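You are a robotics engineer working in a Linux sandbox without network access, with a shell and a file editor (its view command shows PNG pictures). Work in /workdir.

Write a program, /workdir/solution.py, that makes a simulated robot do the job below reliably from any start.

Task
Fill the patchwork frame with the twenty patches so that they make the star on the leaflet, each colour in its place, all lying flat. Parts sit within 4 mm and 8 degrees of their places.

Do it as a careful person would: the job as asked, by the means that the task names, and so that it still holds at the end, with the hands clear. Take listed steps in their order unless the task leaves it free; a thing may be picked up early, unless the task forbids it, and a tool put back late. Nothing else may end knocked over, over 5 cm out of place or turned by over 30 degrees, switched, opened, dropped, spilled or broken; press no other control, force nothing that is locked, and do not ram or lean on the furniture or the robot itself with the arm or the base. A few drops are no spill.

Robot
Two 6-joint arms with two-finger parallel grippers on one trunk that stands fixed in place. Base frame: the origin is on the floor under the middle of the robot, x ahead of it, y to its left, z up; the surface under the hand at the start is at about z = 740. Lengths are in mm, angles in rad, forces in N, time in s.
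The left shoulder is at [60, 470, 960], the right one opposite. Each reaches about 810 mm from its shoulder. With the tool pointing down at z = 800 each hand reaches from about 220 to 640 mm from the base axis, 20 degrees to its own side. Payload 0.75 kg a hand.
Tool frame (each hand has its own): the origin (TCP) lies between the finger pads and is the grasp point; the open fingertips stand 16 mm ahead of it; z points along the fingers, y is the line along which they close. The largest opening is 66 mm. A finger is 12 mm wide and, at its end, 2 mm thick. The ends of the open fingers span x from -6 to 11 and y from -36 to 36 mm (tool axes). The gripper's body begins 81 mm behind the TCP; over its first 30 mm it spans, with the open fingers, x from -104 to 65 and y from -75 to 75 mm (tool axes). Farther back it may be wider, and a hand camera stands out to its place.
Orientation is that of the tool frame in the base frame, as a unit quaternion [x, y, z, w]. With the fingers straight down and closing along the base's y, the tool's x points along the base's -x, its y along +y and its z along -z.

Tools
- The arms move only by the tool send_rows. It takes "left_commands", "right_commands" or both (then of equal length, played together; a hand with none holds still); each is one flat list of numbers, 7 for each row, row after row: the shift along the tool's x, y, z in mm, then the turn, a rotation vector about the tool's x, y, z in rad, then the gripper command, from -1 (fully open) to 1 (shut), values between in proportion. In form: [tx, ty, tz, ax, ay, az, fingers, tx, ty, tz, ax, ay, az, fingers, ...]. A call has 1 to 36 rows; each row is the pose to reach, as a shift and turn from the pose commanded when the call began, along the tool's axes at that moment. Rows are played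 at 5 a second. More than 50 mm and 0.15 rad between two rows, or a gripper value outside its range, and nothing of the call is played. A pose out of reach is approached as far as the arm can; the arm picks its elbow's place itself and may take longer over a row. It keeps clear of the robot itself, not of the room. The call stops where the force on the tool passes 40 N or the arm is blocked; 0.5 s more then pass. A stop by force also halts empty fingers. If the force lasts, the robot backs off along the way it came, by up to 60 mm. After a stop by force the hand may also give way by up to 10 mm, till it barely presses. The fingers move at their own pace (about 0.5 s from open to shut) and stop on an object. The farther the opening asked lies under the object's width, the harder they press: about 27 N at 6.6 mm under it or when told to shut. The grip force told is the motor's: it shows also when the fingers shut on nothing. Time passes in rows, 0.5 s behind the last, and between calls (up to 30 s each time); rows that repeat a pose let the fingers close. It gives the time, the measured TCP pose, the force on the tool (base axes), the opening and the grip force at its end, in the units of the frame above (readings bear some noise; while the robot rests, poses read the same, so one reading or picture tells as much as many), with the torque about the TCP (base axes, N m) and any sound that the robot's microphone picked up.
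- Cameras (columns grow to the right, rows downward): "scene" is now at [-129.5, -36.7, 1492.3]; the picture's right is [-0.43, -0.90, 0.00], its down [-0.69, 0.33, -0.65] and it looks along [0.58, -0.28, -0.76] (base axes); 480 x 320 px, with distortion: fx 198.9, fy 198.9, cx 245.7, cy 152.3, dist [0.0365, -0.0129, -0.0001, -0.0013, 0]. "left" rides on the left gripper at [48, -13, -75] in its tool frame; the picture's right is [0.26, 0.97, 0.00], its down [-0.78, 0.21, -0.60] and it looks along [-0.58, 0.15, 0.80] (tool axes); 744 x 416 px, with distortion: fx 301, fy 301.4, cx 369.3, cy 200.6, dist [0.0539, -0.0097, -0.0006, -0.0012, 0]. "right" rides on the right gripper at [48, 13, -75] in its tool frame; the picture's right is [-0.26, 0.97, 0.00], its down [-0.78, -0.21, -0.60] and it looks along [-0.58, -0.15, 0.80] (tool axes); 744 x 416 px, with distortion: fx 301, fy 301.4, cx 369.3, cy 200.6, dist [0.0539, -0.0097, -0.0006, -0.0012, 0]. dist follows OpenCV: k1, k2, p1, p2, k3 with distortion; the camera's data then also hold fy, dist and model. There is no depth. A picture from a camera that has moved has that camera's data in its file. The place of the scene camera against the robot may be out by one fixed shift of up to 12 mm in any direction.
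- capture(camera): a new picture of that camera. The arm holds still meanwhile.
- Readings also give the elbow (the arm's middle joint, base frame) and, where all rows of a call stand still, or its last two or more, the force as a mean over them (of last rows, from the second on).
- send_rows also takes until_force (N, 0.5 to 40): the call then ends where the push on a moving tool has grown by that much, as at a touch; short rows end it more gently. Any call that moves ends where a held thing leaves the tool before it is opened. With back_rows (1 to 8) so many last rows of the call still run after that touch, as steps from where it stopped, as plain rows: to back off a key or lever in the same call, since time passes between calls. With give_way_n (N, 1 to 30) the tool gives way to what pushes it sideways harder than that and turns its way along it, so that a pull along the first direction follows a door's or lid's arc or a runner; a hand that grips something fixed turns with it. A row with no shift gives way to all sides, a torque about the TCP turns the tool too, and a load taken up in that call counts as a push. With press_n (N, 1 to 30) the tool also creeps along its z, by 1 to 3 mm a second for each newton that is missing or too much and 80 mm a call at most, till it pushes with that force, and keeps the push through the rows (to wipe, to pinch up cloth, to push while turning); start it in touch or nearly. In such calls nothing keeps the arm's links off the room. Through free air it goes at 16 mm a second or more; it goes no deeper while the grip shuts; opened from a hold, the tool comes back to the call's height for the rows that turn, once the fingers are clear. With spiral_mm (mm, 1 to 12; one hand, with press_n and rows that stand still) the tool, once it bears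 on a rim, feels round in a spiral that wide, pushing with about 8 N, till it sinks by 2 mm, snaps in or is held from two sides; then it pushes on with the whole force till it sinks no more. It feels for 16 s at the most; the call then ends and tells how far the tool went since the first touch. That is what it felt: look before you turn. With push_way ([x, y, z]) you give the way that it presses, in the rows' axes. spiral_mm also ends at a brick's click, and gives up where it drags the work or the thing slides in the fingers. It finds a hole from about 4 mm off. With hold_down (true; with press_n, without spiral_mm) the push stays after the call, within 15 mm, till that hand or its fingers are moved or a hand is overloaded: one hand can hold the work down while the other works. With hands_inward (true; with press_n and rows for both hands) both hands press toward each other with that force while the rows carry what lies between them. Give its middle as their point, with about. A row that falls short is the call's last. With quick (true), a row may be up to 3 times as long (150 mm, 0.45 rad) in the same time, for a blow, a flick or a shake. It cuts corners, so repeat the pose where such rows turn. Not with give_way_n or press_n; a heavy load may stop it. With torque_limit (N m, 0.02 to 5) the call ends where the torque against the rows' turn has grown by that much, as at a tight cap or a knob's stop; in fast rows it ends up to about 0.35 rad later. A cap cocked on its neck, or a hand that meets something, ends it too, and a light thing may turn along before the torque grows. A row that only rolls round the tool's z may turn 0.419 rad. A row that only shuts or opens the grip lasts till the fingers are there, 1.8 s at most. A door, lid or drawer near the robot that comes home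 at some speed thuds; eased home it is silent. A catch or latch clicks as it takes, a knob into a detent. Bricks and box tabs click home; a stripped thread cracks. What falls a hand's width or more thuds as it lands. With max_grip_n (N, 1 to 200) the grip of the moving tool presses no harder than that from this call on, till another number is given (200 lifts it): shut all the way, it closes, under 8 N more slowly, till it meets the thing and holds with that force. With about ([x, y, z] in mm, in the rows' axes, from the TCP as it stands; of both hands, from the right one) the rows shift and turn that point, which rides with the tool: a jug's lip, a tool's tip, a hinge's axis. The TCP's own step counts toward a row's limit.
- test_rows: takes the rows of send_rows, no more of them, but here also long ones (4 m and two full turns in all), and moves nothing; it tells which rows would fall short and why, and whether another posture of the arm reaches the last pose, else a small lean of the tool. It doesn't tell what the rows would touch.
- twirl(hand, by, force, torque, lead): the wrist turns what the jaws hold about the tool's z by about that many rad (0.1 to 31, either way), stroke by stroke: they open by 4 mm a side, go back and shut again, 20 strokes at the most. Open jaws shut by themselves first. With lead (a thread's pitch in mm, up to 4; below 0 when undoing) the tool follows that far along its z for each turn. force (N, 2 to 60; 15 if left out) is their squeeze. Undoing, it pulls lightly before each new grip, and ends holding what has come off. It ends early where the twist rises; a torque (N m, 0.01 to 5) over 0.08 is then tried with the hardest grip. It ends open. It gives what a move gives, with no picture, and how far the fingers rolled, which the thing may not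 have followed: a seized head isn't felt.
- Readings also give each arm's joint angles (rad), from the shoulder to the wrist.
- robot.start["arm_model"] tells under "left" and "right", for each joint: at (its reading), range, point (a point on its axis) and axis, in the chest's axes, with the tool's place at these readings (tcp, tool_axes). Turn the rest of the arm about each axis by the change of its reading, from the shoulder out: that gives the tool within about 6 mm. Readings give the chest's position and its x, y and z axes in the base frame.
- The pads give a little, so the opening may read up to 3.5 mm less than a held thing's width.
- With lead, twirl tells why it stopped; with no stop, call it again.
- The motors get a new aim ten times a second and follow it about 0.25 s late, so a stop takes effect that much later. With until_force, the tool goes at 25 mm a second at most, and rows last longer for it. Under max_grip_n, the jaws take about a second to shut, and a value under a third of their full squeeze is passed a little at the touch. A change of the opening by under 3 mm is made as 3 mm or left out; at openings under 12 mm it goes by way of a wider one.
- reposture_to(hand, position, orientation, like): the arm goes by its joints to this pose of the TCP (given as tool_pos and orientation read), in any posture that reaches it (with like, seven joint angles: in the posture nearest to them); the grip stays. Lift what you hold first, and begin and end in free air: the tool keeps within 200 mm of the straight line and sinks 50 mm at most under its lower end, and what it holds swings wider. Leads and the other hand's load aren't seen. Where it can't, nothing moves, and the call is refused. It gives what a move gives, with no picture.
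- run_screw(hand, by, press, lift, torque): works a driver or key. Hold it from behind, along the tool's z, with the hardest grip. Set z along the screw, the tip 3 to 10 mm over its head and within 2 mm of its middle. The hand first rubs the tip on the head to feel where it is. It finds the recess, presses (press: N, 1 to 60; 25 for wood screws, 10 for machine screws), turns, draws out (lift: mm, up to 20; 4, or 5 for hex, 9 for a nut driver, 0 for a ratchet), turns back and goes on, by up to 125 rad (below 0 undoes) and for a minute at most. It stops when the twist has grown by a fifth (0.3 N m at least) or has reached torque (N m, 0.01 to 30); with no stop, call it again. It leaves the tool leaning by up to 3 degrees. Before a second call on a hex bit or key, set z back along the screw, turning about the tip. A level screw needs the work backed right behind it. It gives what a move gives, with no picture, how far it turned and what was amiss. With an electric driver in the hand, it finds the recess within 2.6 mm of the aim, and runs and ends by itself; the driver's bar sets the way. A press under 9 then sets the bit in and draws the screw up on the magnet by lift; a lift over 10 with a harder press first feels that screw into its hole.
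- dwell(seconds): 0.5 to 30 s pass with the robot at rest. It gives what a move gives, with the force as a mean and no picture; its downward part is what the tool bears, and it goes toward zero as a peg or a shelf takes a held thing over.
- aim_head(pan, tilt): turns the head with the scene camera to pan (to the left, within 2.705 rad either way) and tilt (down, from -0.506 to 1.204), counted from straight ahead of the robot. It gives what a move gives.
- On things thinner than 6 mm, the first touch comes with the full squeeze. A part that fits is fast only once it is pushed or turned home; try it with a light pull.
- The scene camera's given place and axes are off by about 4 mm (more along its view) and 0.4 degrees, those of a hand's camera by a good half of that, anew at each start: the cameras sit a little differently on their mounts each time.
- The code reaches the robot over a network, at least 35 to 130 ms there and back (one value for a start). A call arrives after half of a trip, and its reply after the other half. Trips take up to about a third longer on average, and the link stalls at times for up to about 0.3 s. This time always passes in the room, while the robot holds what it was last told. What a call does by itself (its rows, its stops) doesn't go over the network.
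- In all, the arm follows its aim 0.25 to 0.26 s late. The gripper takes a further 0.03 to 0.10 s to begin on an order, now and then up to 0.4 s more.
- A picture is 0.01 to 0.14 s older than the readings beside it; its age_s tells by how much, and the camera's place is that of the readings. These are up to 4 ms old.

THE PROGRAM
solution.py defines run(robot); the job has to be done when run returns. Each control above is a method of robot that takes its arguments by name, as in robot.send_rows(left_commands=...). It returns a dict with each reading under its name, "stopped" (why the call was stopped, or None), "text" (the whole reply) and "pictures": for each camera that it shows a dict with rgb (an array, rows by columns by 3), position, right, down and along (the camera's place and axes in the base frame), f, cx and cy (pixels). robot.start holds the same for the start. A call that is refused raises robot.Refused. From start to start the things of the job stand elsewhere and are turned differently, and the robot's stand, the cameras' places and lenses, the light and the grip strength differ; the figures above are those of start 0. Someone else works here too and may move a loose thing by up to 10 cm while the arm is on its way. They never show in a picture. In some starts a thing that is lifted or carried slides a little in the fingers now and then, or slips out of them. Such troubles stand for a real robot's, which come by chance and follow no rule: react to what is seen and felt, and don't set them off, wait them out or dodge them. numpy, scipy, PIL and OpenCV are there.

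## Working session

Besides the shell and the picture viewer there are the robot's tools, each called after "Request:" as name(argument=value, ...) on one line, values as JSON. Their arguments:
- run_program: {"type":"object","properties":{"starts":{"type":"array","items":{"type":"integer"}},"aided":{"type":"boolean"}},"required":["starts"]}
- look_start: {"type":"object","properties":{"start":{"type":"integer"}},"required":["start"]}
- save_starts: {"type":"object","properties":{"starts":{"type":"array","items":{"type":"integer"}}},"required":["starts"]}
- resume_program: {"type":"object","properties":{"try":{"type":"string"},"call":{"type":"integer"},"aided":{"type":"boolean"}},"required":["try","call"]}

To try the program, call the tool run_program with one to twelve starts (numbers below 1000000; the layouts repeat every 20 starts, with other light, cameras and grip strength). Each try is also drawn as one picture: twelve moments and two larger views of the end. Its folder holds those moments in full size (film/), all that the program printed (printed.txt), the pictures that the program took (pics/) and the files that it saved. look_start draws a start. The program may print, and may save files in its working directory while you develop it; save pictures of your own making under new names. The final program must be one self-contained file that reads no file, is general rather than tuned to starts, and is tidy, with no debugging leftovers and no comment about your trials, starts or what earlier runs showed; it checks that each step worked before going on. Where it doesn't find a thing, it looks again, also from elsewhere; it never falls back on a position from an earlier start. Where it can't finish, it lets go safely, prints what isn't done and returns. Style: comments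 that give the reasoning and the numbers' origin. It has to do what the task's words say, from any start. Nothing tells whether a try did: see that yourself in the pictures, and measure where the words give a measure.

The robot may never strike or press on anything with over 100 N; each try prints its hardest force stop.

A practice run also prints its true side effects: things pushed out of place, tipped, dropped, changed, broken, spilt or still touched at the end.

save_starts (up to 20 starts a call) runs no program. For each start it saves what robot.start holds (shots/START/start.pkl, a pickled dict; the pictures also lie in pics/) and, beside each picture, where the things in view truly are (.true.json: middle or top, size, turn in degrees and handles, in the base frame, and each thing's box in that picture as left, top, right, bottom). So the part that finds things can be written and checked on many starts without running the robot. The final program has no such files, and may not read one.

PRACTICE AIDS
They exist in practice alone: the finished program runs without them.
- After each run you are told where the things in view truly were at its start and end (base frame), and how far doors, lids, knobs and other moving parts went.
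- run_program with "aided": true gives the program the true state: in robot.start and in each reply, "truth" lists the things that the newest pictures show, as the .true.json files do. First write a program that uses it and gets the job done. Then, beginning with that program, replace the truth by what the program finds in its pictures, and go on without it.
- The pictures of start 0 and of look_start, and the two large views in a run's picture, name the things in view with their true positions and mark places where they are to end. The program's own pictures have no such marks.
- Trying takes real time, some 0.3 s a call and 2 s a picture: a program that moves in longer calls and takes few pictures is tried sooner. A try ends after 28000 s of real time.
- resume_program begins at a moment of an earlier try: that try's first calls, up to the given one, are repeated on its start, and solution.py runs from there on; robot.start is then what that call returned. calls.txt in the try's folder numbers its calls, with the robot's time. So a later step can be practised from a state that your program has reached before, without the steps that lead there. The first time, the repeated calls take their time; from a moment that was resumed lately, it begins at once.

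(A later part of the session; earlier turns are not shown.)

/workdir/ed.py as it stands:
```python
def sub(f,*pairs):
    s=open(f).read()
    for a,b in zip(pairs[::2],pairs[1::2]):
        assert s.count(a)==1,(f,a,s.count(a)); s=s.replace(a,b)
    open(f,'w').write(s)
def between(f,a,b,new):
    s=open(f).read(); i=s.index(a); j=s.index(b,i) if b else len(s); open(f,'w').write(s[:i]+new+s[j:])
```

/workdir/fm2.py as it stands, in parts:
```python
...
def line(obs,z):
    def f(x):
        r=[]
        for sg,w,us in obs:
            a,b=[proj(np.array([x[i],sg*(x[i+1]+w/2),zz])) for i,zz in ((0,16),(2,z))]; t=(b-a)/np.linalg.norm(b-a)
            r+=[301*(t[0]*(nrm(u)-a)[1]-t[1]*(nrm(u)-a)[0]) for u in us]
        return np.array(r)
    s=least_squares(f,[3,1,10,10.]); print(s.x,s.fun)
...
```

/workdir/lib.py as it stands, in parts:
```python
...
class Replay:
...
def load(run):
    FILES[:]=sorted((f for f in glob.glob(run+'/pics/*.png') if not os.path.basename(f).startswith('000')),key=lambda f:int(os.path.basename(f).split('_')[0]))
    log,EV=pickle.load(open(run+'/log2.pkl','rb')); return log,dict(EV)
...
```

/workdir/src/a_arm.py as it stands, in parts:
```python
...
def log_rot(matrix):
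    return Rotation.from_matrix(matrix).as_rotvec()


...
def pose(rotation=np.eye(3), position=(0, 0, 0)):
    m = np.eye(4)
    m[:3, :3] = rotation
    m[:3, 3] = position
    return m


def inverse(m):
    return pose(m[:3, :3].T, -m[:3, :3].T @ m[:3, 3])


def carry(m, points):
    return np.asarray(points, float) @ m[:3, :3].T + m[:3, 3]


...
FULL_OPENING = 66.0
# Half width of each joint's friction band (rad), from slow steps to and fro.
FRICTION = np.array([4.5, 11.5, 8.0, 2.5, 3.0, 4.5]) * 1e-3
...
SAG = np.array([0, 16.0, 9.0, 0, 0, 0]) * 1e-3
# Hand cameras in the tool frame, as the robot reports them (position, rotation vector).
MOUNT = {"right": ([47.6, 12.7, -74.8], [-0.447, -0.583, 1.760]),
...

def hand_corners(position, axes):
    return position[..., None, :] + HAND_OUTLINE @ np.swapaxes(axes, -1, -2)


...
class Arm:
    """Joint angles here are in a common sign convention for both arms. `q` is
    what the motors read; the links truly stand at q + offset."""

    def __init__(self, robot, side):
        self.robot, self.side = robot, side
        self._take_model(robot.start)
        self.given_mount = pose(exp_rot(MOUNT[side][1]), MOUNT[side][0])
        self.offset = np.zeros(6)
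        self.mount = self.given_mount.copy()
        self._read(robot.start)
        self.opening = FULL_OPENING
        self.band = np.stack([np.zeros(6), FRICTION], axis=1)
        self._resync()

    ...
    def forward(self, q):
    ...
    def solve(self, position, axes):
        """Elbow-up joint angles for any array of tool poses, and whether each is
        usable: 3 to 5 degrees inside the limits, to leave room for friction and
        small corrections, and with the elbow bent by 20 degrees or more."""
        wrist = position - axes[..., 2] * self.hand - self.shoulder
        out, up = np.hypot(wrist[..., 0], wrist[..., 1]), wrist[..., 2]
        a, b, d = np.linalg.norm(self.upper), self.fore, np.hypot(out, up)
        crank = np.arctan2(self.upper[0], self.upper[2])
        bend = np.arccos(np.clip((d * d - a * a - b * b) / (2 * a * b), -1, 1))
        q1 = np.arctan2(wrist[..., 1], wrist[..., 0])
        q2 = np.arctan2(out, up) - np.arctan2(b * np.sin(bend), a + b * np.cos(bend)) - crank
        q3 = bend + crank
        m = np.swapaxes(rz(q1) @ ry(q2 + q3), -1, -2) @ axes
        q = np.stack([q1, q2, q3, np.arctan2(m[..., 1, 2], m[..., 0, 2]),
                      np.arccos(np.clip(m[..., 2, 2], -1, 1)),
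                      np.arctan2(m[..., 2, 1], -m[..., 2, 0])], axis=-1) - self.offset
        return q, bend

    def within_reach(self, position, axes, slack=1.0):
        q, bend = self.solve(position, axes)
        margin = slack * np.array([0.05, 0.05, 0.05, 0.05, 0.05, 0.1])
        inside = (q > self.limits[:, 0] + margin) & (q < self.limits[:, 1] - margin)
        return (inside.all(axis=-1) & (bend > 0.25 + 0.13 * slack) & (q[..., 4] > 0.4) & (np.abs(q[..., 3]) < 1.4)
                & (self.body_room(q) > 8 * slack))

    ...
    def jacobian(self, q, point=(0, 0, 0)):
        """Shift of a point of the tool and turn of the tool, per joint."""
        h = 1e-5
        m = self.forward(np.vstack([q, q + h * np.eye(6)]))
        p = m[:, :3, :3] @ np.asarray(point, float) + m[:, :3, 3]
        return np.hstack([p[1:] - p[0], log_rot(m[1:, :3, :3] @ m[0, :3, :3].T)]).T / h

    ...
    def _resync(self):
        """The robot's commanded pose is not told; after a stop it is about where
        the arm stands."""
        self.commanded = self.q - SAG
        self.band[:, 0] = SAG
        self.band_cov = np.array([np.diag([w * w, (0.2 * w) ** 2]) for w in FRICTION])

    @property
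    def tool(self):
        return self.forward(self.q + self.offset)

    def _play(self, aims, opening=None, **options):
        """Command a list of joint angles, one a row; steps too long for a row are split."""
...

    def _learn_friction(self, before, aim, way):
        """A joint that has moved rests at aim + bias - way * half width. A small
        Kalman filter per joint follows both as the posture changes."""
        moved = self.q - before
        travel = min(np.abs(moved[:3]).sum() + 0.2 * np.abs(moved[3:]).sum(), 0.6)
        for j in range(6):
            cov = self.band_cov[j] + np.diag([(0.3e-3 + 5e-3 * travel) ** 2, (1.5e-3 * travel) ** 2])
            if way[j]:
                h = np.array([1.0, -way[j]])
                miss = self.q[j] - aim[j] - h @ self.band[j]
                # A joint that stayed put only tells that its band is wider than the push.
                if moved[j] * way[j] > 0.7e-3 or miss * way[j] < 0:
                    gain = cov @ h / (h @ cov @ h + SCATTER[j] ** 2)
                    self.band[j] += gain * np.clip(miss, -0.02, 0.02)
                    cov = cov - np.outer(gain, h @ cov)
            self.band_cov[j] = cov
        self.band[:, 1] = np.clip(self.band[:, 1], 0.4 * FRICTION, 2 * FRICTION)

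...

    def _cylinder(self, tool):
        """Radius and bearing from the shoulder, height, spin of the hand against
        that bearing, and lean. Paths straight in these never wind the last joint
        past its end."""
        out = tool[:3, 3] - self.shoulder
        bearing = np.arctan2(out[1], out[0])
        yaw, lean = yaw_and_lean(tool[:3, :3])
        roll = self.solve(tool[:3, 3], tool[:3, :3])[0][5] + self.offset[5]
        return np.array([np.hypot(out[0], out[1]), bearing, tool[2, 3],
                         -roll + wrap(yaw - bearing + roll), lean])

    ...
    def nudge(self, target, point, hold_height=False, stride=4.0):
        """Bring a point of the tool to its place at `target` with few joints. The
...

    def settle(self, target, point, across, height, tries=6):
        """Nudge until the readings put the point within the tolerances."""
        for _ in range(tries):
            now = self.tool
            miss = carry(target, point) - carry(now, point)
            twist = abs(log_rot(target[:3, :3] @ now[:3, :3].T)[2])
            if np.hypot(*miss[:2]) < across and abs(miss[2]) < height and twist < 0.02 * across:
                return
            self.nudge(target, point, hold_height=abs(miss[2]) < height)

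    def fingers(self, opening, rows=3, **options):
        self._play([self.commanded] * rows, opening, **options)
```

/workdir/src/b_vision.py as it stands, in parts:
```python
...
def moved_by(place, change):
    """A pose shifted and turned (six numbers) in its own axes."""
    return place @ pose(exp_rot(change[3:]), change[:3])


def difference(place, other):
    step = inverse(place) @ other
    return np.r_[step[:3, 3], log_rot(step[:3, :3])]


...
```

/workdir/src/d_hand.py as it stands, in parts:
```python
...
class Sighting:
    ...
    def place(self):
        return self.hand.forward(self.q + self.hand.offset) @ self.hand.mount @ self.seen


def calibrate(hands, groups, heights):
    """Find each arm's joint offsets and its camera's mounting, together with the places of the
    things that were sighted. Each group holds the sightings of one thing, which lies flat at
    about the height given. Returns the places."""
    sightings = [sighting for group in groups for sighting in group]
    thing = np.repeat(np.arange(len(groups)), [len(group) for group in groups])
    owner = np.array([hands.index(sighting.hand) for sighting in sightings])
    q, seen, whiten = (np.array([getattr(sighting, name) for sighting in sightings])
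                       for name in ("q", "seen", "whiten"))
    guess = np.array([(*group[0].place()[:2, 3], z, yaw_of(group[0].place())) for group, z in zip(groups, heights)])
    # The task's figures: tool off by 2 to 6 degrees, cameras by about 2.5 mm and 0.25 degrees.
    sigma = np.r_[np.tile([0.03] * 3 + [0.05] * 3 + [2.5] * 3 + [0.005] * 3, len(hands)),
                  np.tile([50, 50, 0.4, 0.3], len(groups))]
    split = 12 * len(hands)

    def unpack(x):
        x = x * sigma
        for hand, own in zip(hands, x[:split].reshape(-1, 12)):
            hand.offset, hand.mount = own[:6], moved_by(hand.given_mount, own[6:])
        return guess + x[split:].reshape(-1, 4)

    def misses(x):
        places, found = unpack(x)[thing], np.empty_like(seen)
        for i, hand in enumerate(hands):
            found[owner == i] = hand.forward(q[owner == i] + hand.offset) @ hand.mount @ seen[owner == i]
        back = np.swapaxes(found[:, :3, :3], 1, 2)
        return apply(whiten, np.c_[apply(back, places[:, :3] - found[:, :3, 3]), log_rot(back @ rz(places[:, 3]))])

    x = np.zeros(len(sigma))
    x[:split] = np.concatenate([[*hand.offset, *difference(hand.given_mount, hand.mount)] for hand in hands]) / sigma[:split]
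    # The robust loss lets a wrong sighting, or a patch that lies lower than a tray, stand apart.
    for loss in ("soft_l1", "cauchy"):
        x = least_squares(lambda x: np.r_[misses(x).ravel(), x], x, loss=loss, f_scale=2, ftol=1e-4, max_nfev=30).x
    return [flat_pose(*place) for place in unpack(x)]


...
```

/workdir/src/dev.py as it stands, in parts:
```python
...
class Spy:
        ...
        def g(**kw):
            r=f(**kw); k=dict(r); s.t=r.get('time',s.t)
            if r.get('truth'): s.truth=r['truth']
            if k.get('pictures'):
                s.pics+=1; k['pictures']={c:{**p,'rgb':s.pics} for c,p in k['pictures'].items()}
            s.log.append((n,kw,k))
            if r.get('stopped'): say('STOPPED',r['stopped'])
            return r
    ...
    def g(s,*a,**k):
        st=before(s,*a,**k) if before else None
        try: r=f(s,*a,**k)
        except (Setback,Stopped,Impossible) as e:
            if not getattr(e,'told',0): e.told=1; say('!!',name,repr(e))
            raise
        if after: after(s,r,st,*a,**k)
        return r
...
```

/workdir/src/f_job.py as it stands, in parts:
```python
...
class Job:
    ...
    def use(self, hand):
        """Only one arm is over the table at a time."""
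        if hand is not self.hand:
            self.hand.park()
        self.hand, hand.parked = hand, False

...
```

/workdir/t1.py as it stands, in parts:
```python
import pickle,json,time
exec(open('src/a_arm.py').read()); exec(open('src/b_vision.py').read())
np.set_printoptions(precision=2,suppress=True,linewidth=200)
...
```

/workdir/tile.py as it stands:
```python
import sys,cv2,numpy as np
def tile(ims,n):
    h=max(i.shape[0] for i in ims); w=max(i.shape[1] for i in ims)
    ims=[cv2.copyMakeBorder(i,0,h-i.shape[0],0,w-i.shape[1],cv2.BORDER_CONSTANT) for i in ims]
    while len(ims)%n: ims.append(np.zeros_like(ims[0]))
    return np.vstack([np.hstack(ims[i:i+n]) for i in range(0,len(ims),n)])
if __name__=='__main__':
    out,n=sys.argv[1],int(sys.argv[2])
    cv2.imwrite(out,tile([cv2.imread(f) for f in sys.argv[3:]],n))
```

```bash
cd /workdir && export OMP_NUM_THREADS=1 OPENBLAS_NUM_THREADS=1 && python3 - <<'E'
from lib import *
D=pickle.load(open('runs/017_start14/drives.pkl','rb'))
for d in D:
    if 100<=d[0]<=114: print(d[0],'q',d[2].round(2),'want',((d[5][-1]-d[2])*1e3).round(0),'moved',((d[6]-d[2])*1e3).round(1),'band',(d[3][1]*1e3).round(1),(d[3][2]*1e3).round(1))
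E
cat > t38.py <<'E'
import re,sys,numpy as np
A=[]
for run in sys.argv[1:]:
    for l in open(run+'/dev.txt'):
        m=re.search(r'nudge \[(.*)\] -> \[(.*)\]',l)
        if m:
            a,b=(np.array([float(x) for x in g.split()]) for g in m.groups()); A.append((*a,*b))
            if b[2]<-3: print(run[5:],l.strip()[:90])
A=np.array(A); print(len(A),np.percentile(A[:,5],[.5,2,10,50,90,98]),np.percentile(np.hypot(A[:,3],A[:,4]),[50,90,98,99.5]))
E
python3 t38.py runs/017_* | tail -30
```

```text
100 q [ 0.66  0.95  0.99 -0.    1.21 -1.42] want [  0. -57. -21.  -0.  78.   0.] moved [  0.1 -47.1 -18.6  -2.3  71.3   1.9] band [23.1 10.7] [8.1 7.5]
103 q [ 0.66  0.9   0.98 -0.    1.28 -1.42] want [ 103.  178. -304.  110. -305. 4294.] moved [ 101.   177.9 -291.8  109.4 -308.  4291.2] band [27.3 13.5] [8.8 7.7]
105 q [0.76 1.08 0.68 0.1  0.97 2.87] want [  3.  46.  -1.   5. -55.  -2.] moved [  3.2  43.2   1.1  -1.7 -52.8  -1.3] band [27.3 13.5] [8.8 7.7]
106 q [0.76 1.12 0.69 0.1  0.92 2.87] want [  0.  22.   0.   6. -24.  -3.] moved [  0.1  22.2   9.4   6.6 -31.4  -1.1] band [26.2 14.1] [8.8 7.7]
107 q [0.76 1.14 0.7  0.11 0.89 2.87] want [ 0. -5.  0.  1. -3. -4.] moved [ -0.1  -1.2   9.9   1.3 -10.6  -2.3] band [26.4 14. ] [8.8 7.7]
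108 q [0.76 1.14 0.71 0.11 0.88 2.87] want [ 0. -8.  0.  1. -1.  0.] moved [ 0.2 -1.5  4.   3.5  3.3 -0.3] band [27.3 14.5] [8.8 7.7]
109 q [0.76 1.14 0.71 0.11 0.88 2.87] want [ 0. -8.  0. -4. -8.  0.] moved [ -0.3  -6.1   8.1  -0.9 -11.6  -1.9] band [28.6 15.2] [8.8 7.7]
110 q [0.76 1.14 0.72 0.11 0.87 2.86] want [ 0. -5.  0.  0. -5.  0.] moved [ 0.4 -2.   6.5 -2.1 -8.1  0.5] band [28.9 15.4] [8.8 7.7]
111 q [0.76 1.13 0.72 0.11 0.86 2.86] want [ 0. -6.  0.  0. -3. -3.] moved [-0.1 -6.4 -0.6 -0.7  2.1 -6.7] band [29.4 15.6] [8.8 7.7]
017_start14 110   275       nudge [-1.5 -1.3 -3.9] -> [-1.3 -1.3 -4.3] -0.1 False
017_start14 614  1173       nudge [ 1.4  0.2 -2.9] -> [ 0.4  0.8 -3.1] 0.0 True
017_start14 617  1178       nudge [ 0.3  0.4 12.9] -> [-1.9 -1.4 -3.1] -0.1
017_start17 83   209       nudge [-2.9 -1.2 -6.6] -> [-1.3 -0.2 -4.8] 0.4 False
017_start17 139   321       nudge [-1.6 -1.1 -3.1] -> [-1.4 -1.5 -3.6] -0.2 False
017_start17 186   406       nudge [ 1.  -0.2  3.4] -> [-2.  -1.2 -5.4] -0.1 False
017_start17 187   407       nudge [-2.  -1.2 -5.4] -> [-2.6 -2.  -7. ] -0.1 False
017_start17 188   409       nudge [-2.6 -2.  -7. ] -> [-0.6 -0.8 -4.4] -0.1 False
017_start17 265   544       nudge [-2.3  1.  -2.8] -> [-2.3  0.9 -6. ] -0.2 True
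017_start17 543  1087       nudge [-1.6  0.7  6.9] -> [-0.7 -1.6 -4.2] 0.0 False
017_start17 544  1088       nudge [-0.7 -1.6 -4.2] -> [-0.9 -1.1 -6.5] -0.1 False
017_start17 637  1261       nudge [ 0.2 -2.6 -4.2] -> [-1.1 -0.1 -4. ] -0.1 False
017_start18 252   534       nudge [-0.8 -1.6 -2.8] -> [-0.5 -0.6 -4.2] -0.2 True
017_start18 279   585       nudge [ 0.9 -1.8 -2.8] -> [ 0.7 -1.2 -4.1] -0.2 True
017_start18 280   587       nudge [ 0.7 -1.2 -4.1] -> [-2.  -2.3 -4.8] 0.2 False
017_start18 281   588       nudge [-2.  -2.3 -4.8] -> [-0.9 -1.  -4.1] 0.2 False
017_start18 282   590       nudge [-0.9 -1.  -4.1] -> [-0.  -0.8 -3.7] 0.0 False
017_start18 283   591       nudge [-0.  -0.8 -3.7] -> [-1.2 -0.9 -5.3] -0.1 False
017_start19 454   889       nudge [-0.6 -3.  -5.5] -> [-0.  -1.  -6.2] -0.1 False
017_start19 455   891       nudge [-0.  -1.  -6.2] -> [-1.2 -2.3 -4.3] 0.1 False
017_start19 554  1066       nudge [-0.1 -1.1 -4.9] -> [-1.7 -1.3 -4.9] -0.1 False
017_start2 116   274       nudge [-1.6  0.5 -1.5] -> [-1.6  2.8 -5.3] 0.2 True
017_start5 508  1020       nudge [-0.6  0.8 -2. ] -> [-0.7  0.7 -3.5] 0.1 True
017_start5 509  1021       nudge [-0.7  0.7 -3.5] -> [-1.2  1.3 -4. ] 0.0 False
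017_start5 896  1656       nudge [0.3 0.3 1.5] -> [-0.4 -0.8 -3.2] 0.0 False
017_start5 929  1716       nudge [-3.6  1.3 -3.8] -> [-0.8 -0.5 -3.5] 0.3 False
017_start5 1089  1977       nudge [-2.2 -0.  -4.7] -> [-0.5 -1.2 -4.5] 0.3 False
017_start6 488  1028       nudge [-1.6 -1.2 -2.6] -> [ 0.4  0.1 -3.5] 0.0 True
017_start6 489  1030       nudge [ 0.4  0.1 -3.5] -> [-2.2 -0.7 -3.8] -0.1 False
2087 [-4.8 -3.  -1.4  0.   1.6  3.1] [0.89442719 1.84065014 2.8333615  3.89825044]
```

```bash
cd /workdir && export OMP_NUM_THREADS=1 OPENBLAS_NUM_THREADS=1 && cat > t39.py <<'E'
from lib import *
import plot
ROWS=[]
for run in sorted(glob.glob('runs/017_*')+glob.glob('runs/015_*')):
    for i,side,q0,band,cmd,path,q1 in pickle.load(open(run+'/drives.pkl','rb')):
        P=np.vstack([q0,path]); steps=np.diff(P,axis=0); way=np.zeros(6); aims=[]
        for t,s in zip(P[1:],steps):
            way=np.where(np.abs(s)>1e-4,np.sign(s),way); aims.append(t-band[:,0]+way*band[:,1])
        steady=np.abs(P[-1]-P[max(0,len(P)-5)])>=.8*np.abs(steps[-4:]).sum(0)
        ROWS.append(dict(run=run[5:],side=side,i=i,q0=q0,q1=q1,aims=np.array(aims),rest=P[-1]-band[:,0],way=way,steady=steady,target=P[-1],cmd=cmd,band=band,n=len(path)))
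pickle.dump(ROWS,open('rows.pkl','wb')); print(len(ROWS))
A=lambda k:np.array([r[k] for r in ROWS])
q0,q1,tg,way,st=A('q0'),A('q1'),A('target'),A('way'),A('steady'); aim=np.array([r['aims'][-1] for r in ROWS])
big=(np.abs(tg-q0)>.03)&st
print('rms miss big',[round(1e3*np.sqrt(np.mean((q1-tg)[big[:,j],j]**2)),1) for j in range(6)])
sm=(np.abs(tg-q0)<.03)&(way!=0); print('small',[round(1e3*np.sqrt(np.mean((q1-tg)[sm[:,j],j]**2)),1) for j in range(6)])
z=way==0; print('uncommanded',[round(1e3*np.sqrt(np.mean((q1-tg)[z[:,j],j]**2)),1) for j in range(6)])
keys=np.array([r['run']+r['side'] for r in ROWS]); U={k:i for i,k in enumerate(sorted(set(keys)))}; g=np.array([U[k] for k in keys])
s2,s23=np.sin(q1[:,1]),np.sin(q1[:,1]+q1[:,2]); c2=np.cos(q1[:,1]); s5=np.sin(q1[:,1]+q1[:,2]+q1[:,4])
for j in range(6):
    m=big[:,j]; y=1e3*(q1-aim)[m,j]; w=way[m,j]; F=np.c_[s2,c2,s23,s5][m]
    def fit(X): b=np.linalg.lstsq(X,y,rcond=None)[0]; return b,np.std(y-X@b)
    one=np.ones(len(y)); G=np.eye(len(U))[g[m]]
    b0,r0=fit(np.c_[one,-w]); b1,r1=fit(np.c_[one,-w,F,-w[:,None]*F]); b2,r2=fit(np.c_[G,-w[:,None]*G]); b3,r3=fit(np.c_[G,-w[:,None]*G,F,-w[:,None]*F])
    print('J',j+1,len(y),'const %.2f'%r0,b0,'posture %.2f'%r1,'perrun %.2f'%r2,'both %.2f'%r3,b3[-8:].round(1),'run sd',b3[:len(U)].std().round(1),b3[len(U):2*len(U)].std().round(1))
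E
python3 t39.py
```

```text
8753
rms miss big [np.float64(2.9), np.float64(8.5), np.float64(5.8), np.float64(3.1), np.float64(4.3), np.float64(4.1)]
small [np.float64(2.3), np.float64(3.7), np.float64(5.1), np.float64(2.6), np.float64(4.2), np.float64(3.4)]
uncommanded [np.float64(0.7), np.float64(0.7), np.float64(2.9), np.float64(1.9), np.float64(3.7), np.float64(1.5)]
J 1 2198 const 2.54 [-0.26  4.85] posture 2.44 perrun 2.18 both 2.12 [ 1.6  1.7 -1.4  0.5 -1.3 -0.1 -0.3 -0.1] run sd 0.8 1.0
J 2 4303 const 7.80 [20.47 11.31] posture 4.14 perrun 7.19 both 3.04 [16.1  2.  12.2  1.7  7.6  2.2  5.1  1. ] run sd 2.5 0.6
J 3 2352 const 5.59 [9.11 7.17] posture 5.50 perrun 4.95 both 4.85 [ 1.1  8.1 16.   2.9  1.8 11.2 10.4 -0.2] run sd 2.2 1.2
J 4 1624 const 2.87 [-0.33  2.53] posture 2.79 perrun 2.54 both 2.48 [-2.1 -4.3  0.8 -0.9  1.3  4.   3.4 -1.7] run sd 1.2 0.6
J 5 4221 const 4.47 [-0.02  3.13] posture 4.41 perrun 4.06 both 3.97 [-1.2 -6.5 -3.   2.2 -0.7 -5.6 -7.6  0.9] run sd 1.5 0.9
J 6 2483 const 3.84 [0.06 5.16] posture 3.73 perrun 3.46 both 3.39 [ 2.3  3.3 -3.9  0.9 -0.1 -0.4  3.1 -0.2] run sd 1.4 0.8
```

```bash
cd /workdir && export OMP_NUM_THREADS=1 OPENBLAS_NUM_THREADS=1 && cat > t40.py <<'E'
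from lib import *
ROWS=pickle.load(open('rows.pkl','rb'))
log,EV=load('runs/017_start0'); ARM={s:Arm(Replay(log[0][2]),s) for s in ('left','right')}
def twist_cols(arm,q):
    J=arm.jacobian(q); p=arm.forward(q)[:3,3]-np.array([400,0,850]); K=np.array([[0,p[2],-p[1]],[-p[2],0,p[0]],[p[1],-p[0],0]])
    return np.linalg.solve(J,np.block([[np.eye(3),K],[np.zeros((3,3)),np.eye(3)*1.0]]))*[1,1,1,1e-3,1e-3,1e-3]*1e3
for r in ROWS: r['T']=twist_cols(ARM[r['side']],r['aims'][-1])
pickle.dump(ROWS,open('rows.pkl','wb'))
A=lambda k:np.array([r[k] for r in ROWS])
q0,q1,tg,way,st,T=A('q0'),A('q1'),A('target'),A('way'),A('steady'),A('T'); aim=np.array([r['aims'][-1] for r in ROWS])
big=(np.abs(tg-q0)>.03)&st
keys=np.array([r['run']+r['side'] for r in ROWS]); s2,s23=np.sin(q1[:,1]),np.sin(q1[:,1]+q1[:,2]); c2=np.cos(q1[:,1]); s5=np.sin(q1[:,1]+q1[:,2]+q1[:,4])
F=np.c_[np.ones(len(s2)),s2,c2,s23,s5]; U=sorted(set(keys)); g=np.array([U.index(k) for k in keys])
I,Jn=np.nonzero(big); y=1e3*(q1-aim)[I,Jn]; w=way[I,Jn]; n=len(y)
import scipy.sparse as sp
def block(vals,col,ncol): 
    k=vals.shape[1]; return sp.csr_matrix((vals.ravel(),(np.repeat(np.arange(n),k),(col[:,None]*k+np.arange(k)).ravel())),shape=(n,ncol*k))
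glob_=block(np.c_[F[I],-w[:,None]*F[I]],Jn,6); E=block(T[I,Jn],g[I],len(U)); C=block(np.c_[np.ones(n),-w],g[I]*6+Jn,len(U)*6)
for name,X,pr in (('glob',[glob_],[30]),('glob+E',[glob_,E],[30,3]),('glob+C',[glob_,C],[30,2]),('all',[glob_,E,C],[30,3,1])):
    lam=np.concatenate([np.full(x.shape[1],(2.5/p)**2) for x,p in zip(X,pr)]); M=sp.hstack(X).tocsr(); b=np.linalg.solve((M.T@M).toarray()+np.diag(lam),M.T@y); res=y-M@b
    print(name,[round(res[Jn==j].std(),2) for j in range(6)])
    if name in('all',):
        print(b[:60].reshape(6,10).round(1)); e=b[60:60+6*len(U)].reshape(-1,6); print('E mean',e.mean(0),'sd',e.std(0)); c=b[60+6*len(U):].reshape(-1,6,2); print('C sd',c.std(0).T)
E
python3 t40.py
```

```text
glob [np.float64(2.44), np.float64(4.14), np.float64(5.5), np.float64(2.79), np.float64(4.41), np.float64(3.73)]
glob+E [np.float64(2.2), np.float64(2.9), np.float64(4.73), np.float64(2.44), np.float64(4.0), np.float64(3.29)]
glob+C [np.float64(2.12), np.float64(3.04), np.float64(4.85), np.float64(2.48), np.float64(3.97), np.float64(3.39)]
all [np.float64(2.04), np.float64(2.84), np.float64(4.57), np.float64(2.35), np.float64(3.89), np.float64(3.17)]
[[ -2.7   0.7   1.8   0.8   0.4   6.1  -0.4   0.6  -1.9  -0.2]
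 [  3.7  14.3  -0.6  11.    1.5   3.1   7.8   1.9   4.5   1. ]
 [-12.1   1.7   8.3  15.1   3.7 -10.1   1.8  10.9   8.8  -0.1]
 [  3.2  -1.4  -3.7  -0.1  -0.7  -4.6   2.3   4.7   2.5  -1.9]
 [  6.6  -0.6  -5.4  -2.6   2.   14.3  -0.5  -5.4  -7.9   0.9]
 [ -2.2   1.2   3.6  -1.3   0.6   2.7   0.2  -0.1   2.7  -0.3]]
E mean [-0.16  0.   -0.83  0.6   1.15 -0.05] sd [0.36 0.29 1.07 1.74 1.45 1.05]
C sd [[0.12 0.65 0.89 0.73 0.89 0.7 ]
 [0.78 0.49 0.95 0.48 0.84 0.64]]
```

```bash
cd /workdir && export OMP_NUM_THREADS=1 OPENBLAS_NUM_THREADS=1 && cat >> t40.py <<'E'
R=np.full(q1.shape,np.nan); R[I,Jn]=res
for lo,hi in ((0,.7),(.7,.8),(.8,1),(1,1.3),(1.3,1.7),(1.7,2.2),(2.2,4)):
    m=(q1[:,2]>lo)&(q1[:,2]<=hi); print(lo,hi,m.sum(),np.nanstd(R[m],axis=0).round(1),'mad',(1.48*np.nanmedian(np.abs(R[m]),axis=0)).round(1))
for a,b in ((1,2),(2,4),(1,4),(0,5),(3,5),(0,3)):
    m=~np.isnan(R[:,a]+R[:,b]); print(a,b,np.corrcoef(R[m,a],R[m,b])[0,1].round(2))
last=np.array([r['aims'][-1]-r['aims'][-2] if r['n']>1 else r['aims'][-1]-r['cmd'] for r in ROWS])
for j in (1,2,4):
  for lo,hi in ((0,.003),(.003,.01),(.01,.02),(.02,.04),(.04,1)):
    m=(np.abs(last[:,j])>lo)&(np.abs(last[:,j])<=hi)&big[:,j]; print('J',j+1,'last step',lo,hi,m.sum(),'mean along way %.1f sd %.1f'%(np.mean((R*way)[m,j]),np.std(R[m,j])))
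# autocorrelation
for j in range(6):
    idx=np.nonzero(big[:,j])[0]; same=g[idx[1:]]==g[idx[:-1]]; print('auto',j,np.corrcoef(R[idx[1:],j][same],R[idx[:-1],j][same])[0,1].round(2),end='; ')
E
python3 t40.py | tail -32
```

```text
E mean [-0.16  0.   -0.83  0.6   1.15 -0.05] sd [0.36 0.29 1.07 1.74 1.45 1.05]
C sd [[0.12 0.65 0.89 0.73 0.89 0.7 ]
 [0.78 0.49 0.95 0.48 0.84 0.64]]
0 0.7 100 [1.7 4.4 8.5 2.3 5.7 2.6] mad [1.3 4.3 5.1 2.5 6.4 1.7]
0.7 0.8 363 [1.3 4.6 7.9 2.2 5.5 2.8] mad [1.3 4.1 6.3 2.5 5.7 2.7]
0.8 1 1611 [1.4 3.4 5.6 2.3 4.7 2.4] mad [1.5 3.1 5.4 2.4 5.1 2.5]
1 1.3 2690 [1.5 2.8 4.8 2.3 4.  2.7] mad [1.5 2.7 4.6 2.3 3.9 2.9]
1.3 1.7 2189 [1.6 2.6 3.9 2.4 3.4 2.9] mad [1.5 2.2 3.8 2.4 3.3 2.7]
1.7 2.2 1226 [2.1 2.2 3.2 2.6 3.3 3.6] mad [2.  2.1 3.  2.3 3.3 3.2]
2.2 4 574 [3.1 2.7 3.2 2.2 3.3 4.1] mad [2.9 2.5 2.8 2.4 3.1 4. ]
1 2 -0.75
2 4 -0.54
1 4 0.24
0 5 0.62
3 5 -0.4
0 3 -0.25
J 2 last step 0 0.003 516 mean along way 0.9 sd 3.0
J 2 last step 0.003 0.01 2981 mean along way -0.1 sd 2.7
J 2 last step 0.01 0.02 641 mean along way -0.1 sd 3.3
J 2 last step 0.02 0.04 138 mean along way -0.2 sd 3.5
J 2 last step 0.04 1 4 mean along way -2.9 sd 0.7
J 3 last step 0 0.003 345 mean along way 1.2 sd 4.3
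J 3 last step 0.003 0.01 845 mean along way 0.0 sd 4.2
J 3 last step 0.01 0.02 765 mean along way -0.3 sd 4.6
J 3 last step 0.02 0.04 337 mean along way -0.6 sd 5.2
J 3 last step 0.04 1 37 mean along way -1.4 sd 7.9
J 5 last step 0 0.003 603 mean along way 0.7 sd 3.8
J 5 last step 0.003 0.01 3087 mean along way -0.3 sd 3.8
J 5 last step 0.01 0.02 395 mean along way 0.6 sd 3.9
J 5 last step 0.02 0.04 106 mean along way 1.9 sd 5.1
J 5 last step 0.04 1 9 mean along way -0.7 sd 5.6
auto 0 0.05; auto 1 0.11; auto 2 0.07; auto 3 -0.03; auto 4 0.1; auto 5 0.05; 
```

```bash
cd /workdir && export OMP_NUM_THREADS=1 OPENBLAS_NUM_THREADS=1 && cat > t41.py <<'E'
from lib import *
ROWS=pickle.load(open('rows.pkl','rb'))
A=lambda k:np.array([r[k] for r in ROWS])
q0,q1,tg,way,st,T=A('q0'),A('q1'),A('target'),A('way'),A('steady'),A('T'); aim=np.array([r['aims'][-1] for r in ROWS])
big=(np.abs(tg-q0)>.03)&st; keys=np.array([r['run']+r['side'] for r in ROWS])
# noise model: cartesian sigma + rotation sigma + joint sigma, by likelihood
def seq(par,use,verbose=False):
    sc,sr,sj,a,b,c,k,pe,pr,pc,pw,pg,w1,w2,w3,w4,w5,w6=par; R=np.full(q1.shape,np.nan); nll=0; W0=np.array([w1,w2,w3,w4,w5,w6])
    for key in sorted(set(keys))[::1]:
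        x=np.zeros(19); P=np.diag(np.r_[[pe]*3,[pr]*3,[pc]*6,[pw]*6,pg]**2)
        for i in np.nonzero(keys==key)[0]:
            q=tg[i]; s23=np.sin(q[1]+q[2]); load=np.array([0,a*np.sin(q[1])+b*s23,c*s23,0,0,0])
            H=np.c_[T[i],np.eye(6),-np.diag(way[i]),load*(1-k*way[i])]; y=1e3*(q1[i]-aim[i])-load+way[i]*(W0+k*load)-H@x; R[i]=y
            m=use[i]
            if not m.any(): continue
            N=(T[i]*np.r_[[sc]*3,[sr]*3]**2)@T[i].T+np.eye(6)*sj**2; H=H[m]; S=H@P@H.T+N[np.ix_(m,m)]; Si=np.linalg.inv(S); e=y[m]; d=e@Si@e
            nll+=.5*(min(d,9+3*np.sqrt(d))+np.linalg.slogdet(S)[1]); K=P@H.T@Si; x=x+K@e; P=P-K@H@P
    return nll,R
par=np.array([.6,2,1.2,16,12,10,.45,.8,1.5,1,1,.15,4.8,2.5,3,2.5,3.1,5.1])
def rep(R):
    sm=(np.abs(tg-q0)<.03)&(way!=0)&((q1-q0)*way>1e-3)&st
    print(' big',[round(np.sqrt(np.mean(R[big[:,j],j]**2)),1) for j in range(6)],'small moved',[round(np.sqrt(np.mean(R[sm[:,j],j]**2)),1) for j in range(6)],'mean along',[round(np.mean((R*way)[sm[:,j],j]),1) for j in range(6)])
n,R=seq(par,big); print(n); rep(R)
step=np.array([.1,.3,.2,1,1,1,.05,.2,.4,.3,.3,.05,.3,.6,.5,.3,.3,.3])
for it in range(3):
    for j in range(len(par)):
        e=np.eye(len(par))[j]*step[j]; a,b=seq(par+e,big)[0],seq(par-e,big)[0]; c=a+b-2*n
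        p2=par+e*np.clip((b-a)/2/c if c>0 else np.sign(b-a)*2,-3,3); n2=seq(p2,big)[0]
        if n2<n: par,n=p2,n2
    print(round(n),par.round(2),flush=True)
rep(seq(par,big)[1])
E
time python3 t41.py | sed 's/np.float64//g'
```

```text
28062.61941547951
 big [(2.2), (3.2), (5.1), (2.7), (4.2), (3.5)] small moved [(2.2), (3.5), (4.8), (2.7), (4.2), (3.2)] mean along [(-0.6), (-0.2), (0.9), (0.7), (-0.0), (0.9)]
27533 [ 0.65  1.42  1.48 13.87 12.87  9.66  0.52  0.47  1.5   0.1   1.    0.15  4.53  2.3   2.92  2.51  2.85  5.23]
27499 [ 0.63  1.37  1.57 13.5  13.23  9.84  0.52  0.59  1.5   0.1   1.    0.15  4.54  2.18  2.89  2.5   2.91  5.22]
27489 [ 0.62  1.32  1.61 13.75 13.35 10.06  0.53  0.59  1.5   0.1   1.    0.15  4.54  2.12  2.81  2.51  2.91  5.22]
 big [(2.2), (3.1), (5.1), (2.7), (4.1), (3.4)] small moved [(2.2), (3.5), (4.9), (2.7), (4.2), (3.2)] mean along [(-0.6), (0.1), (1.2), (0.7), (0.0), (0.9)]
real	0m50.537s
user	0m50.461s
sys	0m0.068s
```

```bash
cd /workdir && export OMP_NUM_THREADS=1 OPENBLAS_NUM_THREADS=1 && python3 - <<'E'
from lib import *
O=[];C=[]
for run in ('runs/017_start0','runs/017_start14','runs/017_start3','runs/017_start18'):
    log,EV=load(run); last={}
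    for n,kw,r in log:
        if n=='send_rows':
            s='left' if 'left_commands' in kw else 'right'; rows=np.reshape(kw[s+'_commands'],(-1,7))
            if np.abs(rows[:,:6]).max()<1e-6: (C if rows[0,6]>.9 else O).append(np.array(r[s+'_tool_pos'])-last[s])
        for s in ('left','right'):
            if s+'_tool_pos' in r: last[s]=np.array(r[s+'_tool_pos'])
for X in (O,C): X=np.array(X); print(len(X),X.mean(0),X.std(0),np.percentile(np.abs(X),[50,90,99],axis=0))
E
grep -h LAID runs/017_*/dev.txt | sed 's/.*\[//; s/\]//' | awk '{d=sqrt($1*$1+$2*$2); print d}' | sort -n | awk '{a[NR]=$1} END{print NR,a[int(NR*.5)],a[int(NR*.9)],a[int(NR*.98)],a[NR]}'
```

```text
104 [0.02 0.04 0.05] [0.63 0.59 0.36] [[0.3  0.3  0.1 ]
 [1.   1.   0.57]
 [1.5  1.5  1.29]]
101 [ 0.24 -0.02  0.17] [0.49 0.45 0.3 ] [[0.2 0.2 0.1]
 [1.  0.7 0.4]
 [1.5 1.3 1.2]]
255 1.00499 2.06155 3.1305 4.34626
```

```bash
cd /workdir && cat > t42.py <<'E'
import re,sys,numpy as np
np.set_printoptions(precision=2,suppress=True)
A=[]
for run in sys.argv[1:]:
    last=None;n=0;laid=0
    for l in open(run+'/dev.txt'):
        if 'survey' in l: yaw=np.radians(float(re.findall(r'\[(.*?)\]',l)[0].split()[3])); R=np.array([[np.cos(yaw),np.sin(yaw)],[-np.sin(yaw),np.cos(yaw)]])
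        m=re.search(r'nudge \[(.*)\] -> \[(.*)\]',l)
        if m: last=np.array([float(x) for x in m[2].split()])
        m=re.search(r'LAID off packed \[(.*)\]',l)
        if m:
            laid+=1
            if laid<20: d=np.array([float(x) for x in m[1].split()]); A.append((*(R@last[:2]),last[2],*d[:2]))
A=np.array(A); e=np.linalg.norm(A[:,3:]-A[:,:2],axis=1)
print(len(A),'reading miss',np.percentile(np.hypot(A[:,0],A[:,1]),[50,90,98]),'laid',np.percentile(np.hypot(A[:,3],A[:,4]),[50,90,98]))
for lo,hi in ((-9,-2),(-2,-1),(-1,0),(0,1),(1,9)):
    m=(A[:,2]>lo)&(A[:,2]<=hi); print(lo,hi,m.sum(),np.percentile(e[m],[50,90]) if m.any() else '')
E
python3 t42.py runs/017_* runs/015_*
```

```text
406 reading miss [0.5  0.86 1.68] laid [0.85 1.56 2.3 ]
-9 -2 0 
-2 -1 35 [0.77 1.27]
-1 0 172 [0.79 1.34]
0 1 151 [0.77 1.22]
1 9 48 [0.91 1.58]
```

```bash
cd /workdir && cp -r src src_017 && cat ed.py && python3 - <<'E'
from ed import *
f='src/a_arm.py'
between(f,'# Half width of each joint\'s friction band','# Hand cameras in the tool frame','''# Half width of each joint's friction band without load (rad), from steps to and fro.
FRICTION = np.array([4.5, 2.1, 2.8, 2.5, 2.9, 5.2]) * 1e-3
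''')
sub(f,'''def hand_corners(position, axes):''','''def droop(q):
    """How far the shoulder and the elbow rest below their aim under the arm's weight (rad):
    it goes with how far the upper arm and the forearm stand out. Their friction grows by half of it."""
    upper, fore = np.sin(q[1]), np.sin(q[1] + q[2])
    return np.array([0, 13.7 * upper + 13.3 * fore, 10 * fore, 0, 0, 0]) * 1e-3


def hand_corners(position, axes):''',
'''    what the motors read; the links truly stand at q + offset."""''','''    what the motors read; the links truly stand at q + offset, on a base that is
    shifted and tilted by `stand`."""''',
'''        self.offset = np.zeros(6)
''','''        self.offset, self.stand = np.zeros(6), np.eye(4)
''',
'''        self.band = np.stack([np.zeros(6), FRICTION], axis=1)
''','''        self.friction, self.weight = FRICTION.copy(), 1.0
        self.doubt = np.diag(np.r_[np.zeros(6), np.full(6, 1e-3), 0.15] ** 2)
''',
'''        """Elbow-up joint angles for any array of tool poses, and whether each is
        usable: 3 to 5 degrees inside the limits, to leave room for friction and
        small corrections, and with the elbow bent by 20 degrees or more."""
''','''        """Elbow-up motor angles for any array of tool poses, and the elbow's bend."""
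        position, axes = carry(inverse(self.stand), position), self.stand[:3, :3].T @ axes
''',
'''    def within_reach(self, position, axes, slack=1.0):
''','''    def within_reach(self, position, axes, slack=1.0):
        """3 to 5 degrees inside the limits, to leave room for friction and small corrections,
        with the elbow bent by 20 degrees or more and the wrist off its singular line."""
''',
'''        self.commanded = self.q - SAG
        self.band[:, 0] = SAG
        self.band_cov = np.array([np.diag([w * w, (0.2 * w) ** 2]) for w in FRICTION])

    @property
    def tool(self):
        return self.forward(self.q + self.offset)
''','''        self.commanded = self.q - self.weight * droop(self.q)
        self.doubt[:6], self.doubt[:, :6] = 0, 0
        self.doubt[:6, :6] = np.diag(np.repeat([2, 4e-3], 3) ** 2)

    def tool_at(self, q):
        return self.stand @ self.forward(q + self.offset)

    @property
    def tool(self):
        return self.tool_at(self.q)
''')
between(f,'    def _learn_friction(self','    def _cylinder(self','''    def _aim(self, q, way):
        """What to command for joints that are to stop at q, arriving from the given sides."""
        load = self.weight * droop(q)
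        return q - load + way * (self.friction + load / 2)

    def _learn(self, target, way):
        """Where the joints have stopped tells, through a Kalman filter, the error of the pose that
        is taken to be commanded, the friction of each joint and the weight of the arm."""
        tool = self.forward(target)
        lever = np.cross(np.eye(3), tool[:3, 3] - self.shoulder).T
        per_shift = np.linalg.inv(self.jacobian(target))
        per_error = per_shift @ np.block([[np.eye(3), lever], [np.zeros((3, 3)), np.eye(3)]])
        slopes = np.c_[per_error, -np.diag(way), droop(target) * (1 - way / 2)][way != 0]
        # Each move ends off by about 0.6 mm and 1.3 mrad at the tool, and 1.6 mrad in each joint.
        scatter = per_shift[way != 0] * np.repeat([0.6, 1.3e-3], 3)
        spread = slopes @ self.doubt @ slopes.T + scatter @ scatter.T + 1.6e-3 ** 2 * np.eye(len(slopes))
        miss = (self.q - target)[way != 0]
        # A miss beyond five standard deviations means that the hand has touched something.
        if len(miss) and miss @ np.linalg.solve(spread, miss) < 25:
            gain = self.doubt @ slopes.T @ np.linalg.inv(spread)
            error, friction, weight = np.split(gain @ miss, [6, 12])
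            self.doubt -= gain @ slopes @ self.doubt
            self.commanded = self.commanded + per_error @ error
            self.friction += friction
            self.weight += weight[0]

    def drive(self, path, opening=None):
        """Follow motor angles. Each joint is led by its friction; at the end the
        command returns to the middle of the band, so that nothing creeps on."""
        path = np.vstack([self.q, path])
        steps = np.diff(path, axis=0)
        way, aims = np.zeros(6), []
        for target, step in zip(path[1:], steps):
            way = np.where(np.abs(step) > 1e-4, np.sign(step), way)
            aims.append(self._aim(target, way))
        self._play(aims + [aims[-1]] * 2 + [self._aim(path[-1], 0)], opening)
        # Only joints that have gone some way, without turning back, have surely reached the band's edge.
        lately = np.abs(path[-1] - path[max(0, len(path) - 5)])
        self._learn(path[-1], way * (lately > 0.02) * (lately >= 0.8 * np.abs(steps[-4:]).sum(axis=0)))

''')
between(f,'    def settle(self','    def fingers(self','''    def settle(self, target, point, across, height):
        """Nudge until the readings put the point within the tolerances. They widen with each
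        try: every nudge is a new throw, and the last one should not be a bad one."""
        for ease in np.arange(1, 3, 0.2):
            now = self.tool
            miss = np.abs(carry(target, point) - carry(now, point)) / ease
            twist = abs(log_rot(target[:3, :3] @ now[:3, :3].T)[2]) / ease
            if np.hypot(*miss[:2]) < across and miss[2] < height and twist < 0.02 * across:
                return
            self.nudge(target, point, hold_height=miss[2] < height)

''')
f='src/d_hand.py'
sub(f,'self.hand.forward(self.q + self.hand.offset) @ self.hand.mount @ self.seen','self.hand.tool_at(self.q) @ self.hand.mount @ self.seen',
'hand.forward(q[owner == i] + hand.offset) @ hand.mount','hand.tool_at(q[owner == i]) @ hand.mount',
'''    """Find each arm's joint offsets and its camera's mounting, together with the places of the
    things that were sighted.''','''    """Find each arm's joint offsets, its stand and its camera's mounting, together with the places
    of the things that were sighted.''',
''' Each group holds the sightings of one thing, which lies flat at
    about the height given. Returns the places."""''',''' Each group holds the sightings of one thing, which lies flat
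    at about the height given. Returns the places."""''',
'''    # The task's figures: tool off by 2 to 6 degrees, cameras by about 2.5 mm and 0.25 degrees.
    sigma = np.r_[np.tile([0.03] * 3 + [0.05] * 3 + [2.5] * 3 + [0.005] * 3, len(hands)),
                  np.tile([50, 50, 0.4, 0.3], len(groups))]
    split = 12 * len(hands)
''','''    # The task's figures: tool off by 2 to 6 degrees, cameras by about 2.5 mm and 0.25 degrees.
    # A base that is bolted on may be off by 1.5 mm and half a degree.
    sigma = np.r_[np.tile(np.repeat([0.03, 0.05, 2.5, 0.005, 1.5, 0.008], 3), len(hands)),
                  np.tile([50, 50, 0.4, 0.3], len(groups))]
    split = 18 * len(hands)
''',
'''x[:split].reshape(-1, 12)):
            hand.offset, hand.mount = own[:6], moved_by(hand.given_mount, own[6:])
''','''x[:split].reshape(-1, 18)):
            base = pose(position=hand.shoulder)
            hand.offset, hand.mount = own[:6], moved_by(hand.given_mount, own[6:12])
            hand.stand = moved_by(base, own[12:]) @ inverse(base)
''',
'''    x[:split] = np.concatenate([[*hand.offset, *difference(hand.given_mount, hand.mount)] for hand in hands]) / sigma[:split]
''','''    x[:split] = np.concatenate([np.r_[hand.offset, np.zeros(12)] for hand in hands]) / sigma[:split]
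''')
E
grep -n "FLOOR_Z" src/f_job.py src/e_plan.py src/d_hand.py
```

```text
def sub(f,*pairs):
    s=open(f).read()
    for a,b in zip(pairs[::2],pairs[1::2]):
        assert s.count(a)==1,(f,a,s.count(a)); s=s.replace(a,b)
    open(f,'w').write(s)
def between(f,a,b,new):
    s=open(f).read(); i=s.index(a); j=s.index(b,i) if b else len(s); open(f,'w').write(s[:i]+new+s[j:])
src/f_job.py:87:            fit = fit_frame(picture, levelled(fit.place, FLOOR_Z), FRAME_KNOWN, (8, 5, 3), solids)
src/f_job.py:133:        calibrate(self.hands, [of_frame], [FLOOR_Z])
src/f_job.py:136:            frame, *places = calibrate(self.hands, [of_frame] + groups, [FLOOR_Z] + [TRAY_Z] * len(groups))
src/f_job.py:137:        self.frame = levelled(frame, FLOOR_Z)
src/f_job.py:222:        fit = fit_frame(picture, levelled(self.frame, FLOOR_Z), FRAME_KNOWN, (8, 5, 3), solids)
src/f_job.py:236:                        return self.move_frame(levelled(fit.place, FLOOR_Z))
src/f_job.py:363:        hand.travel(self.tool_for(self.in_cell(goal, self.way_in(cell, others)[0], CARRY_Z - FLOOR_Z)))
```

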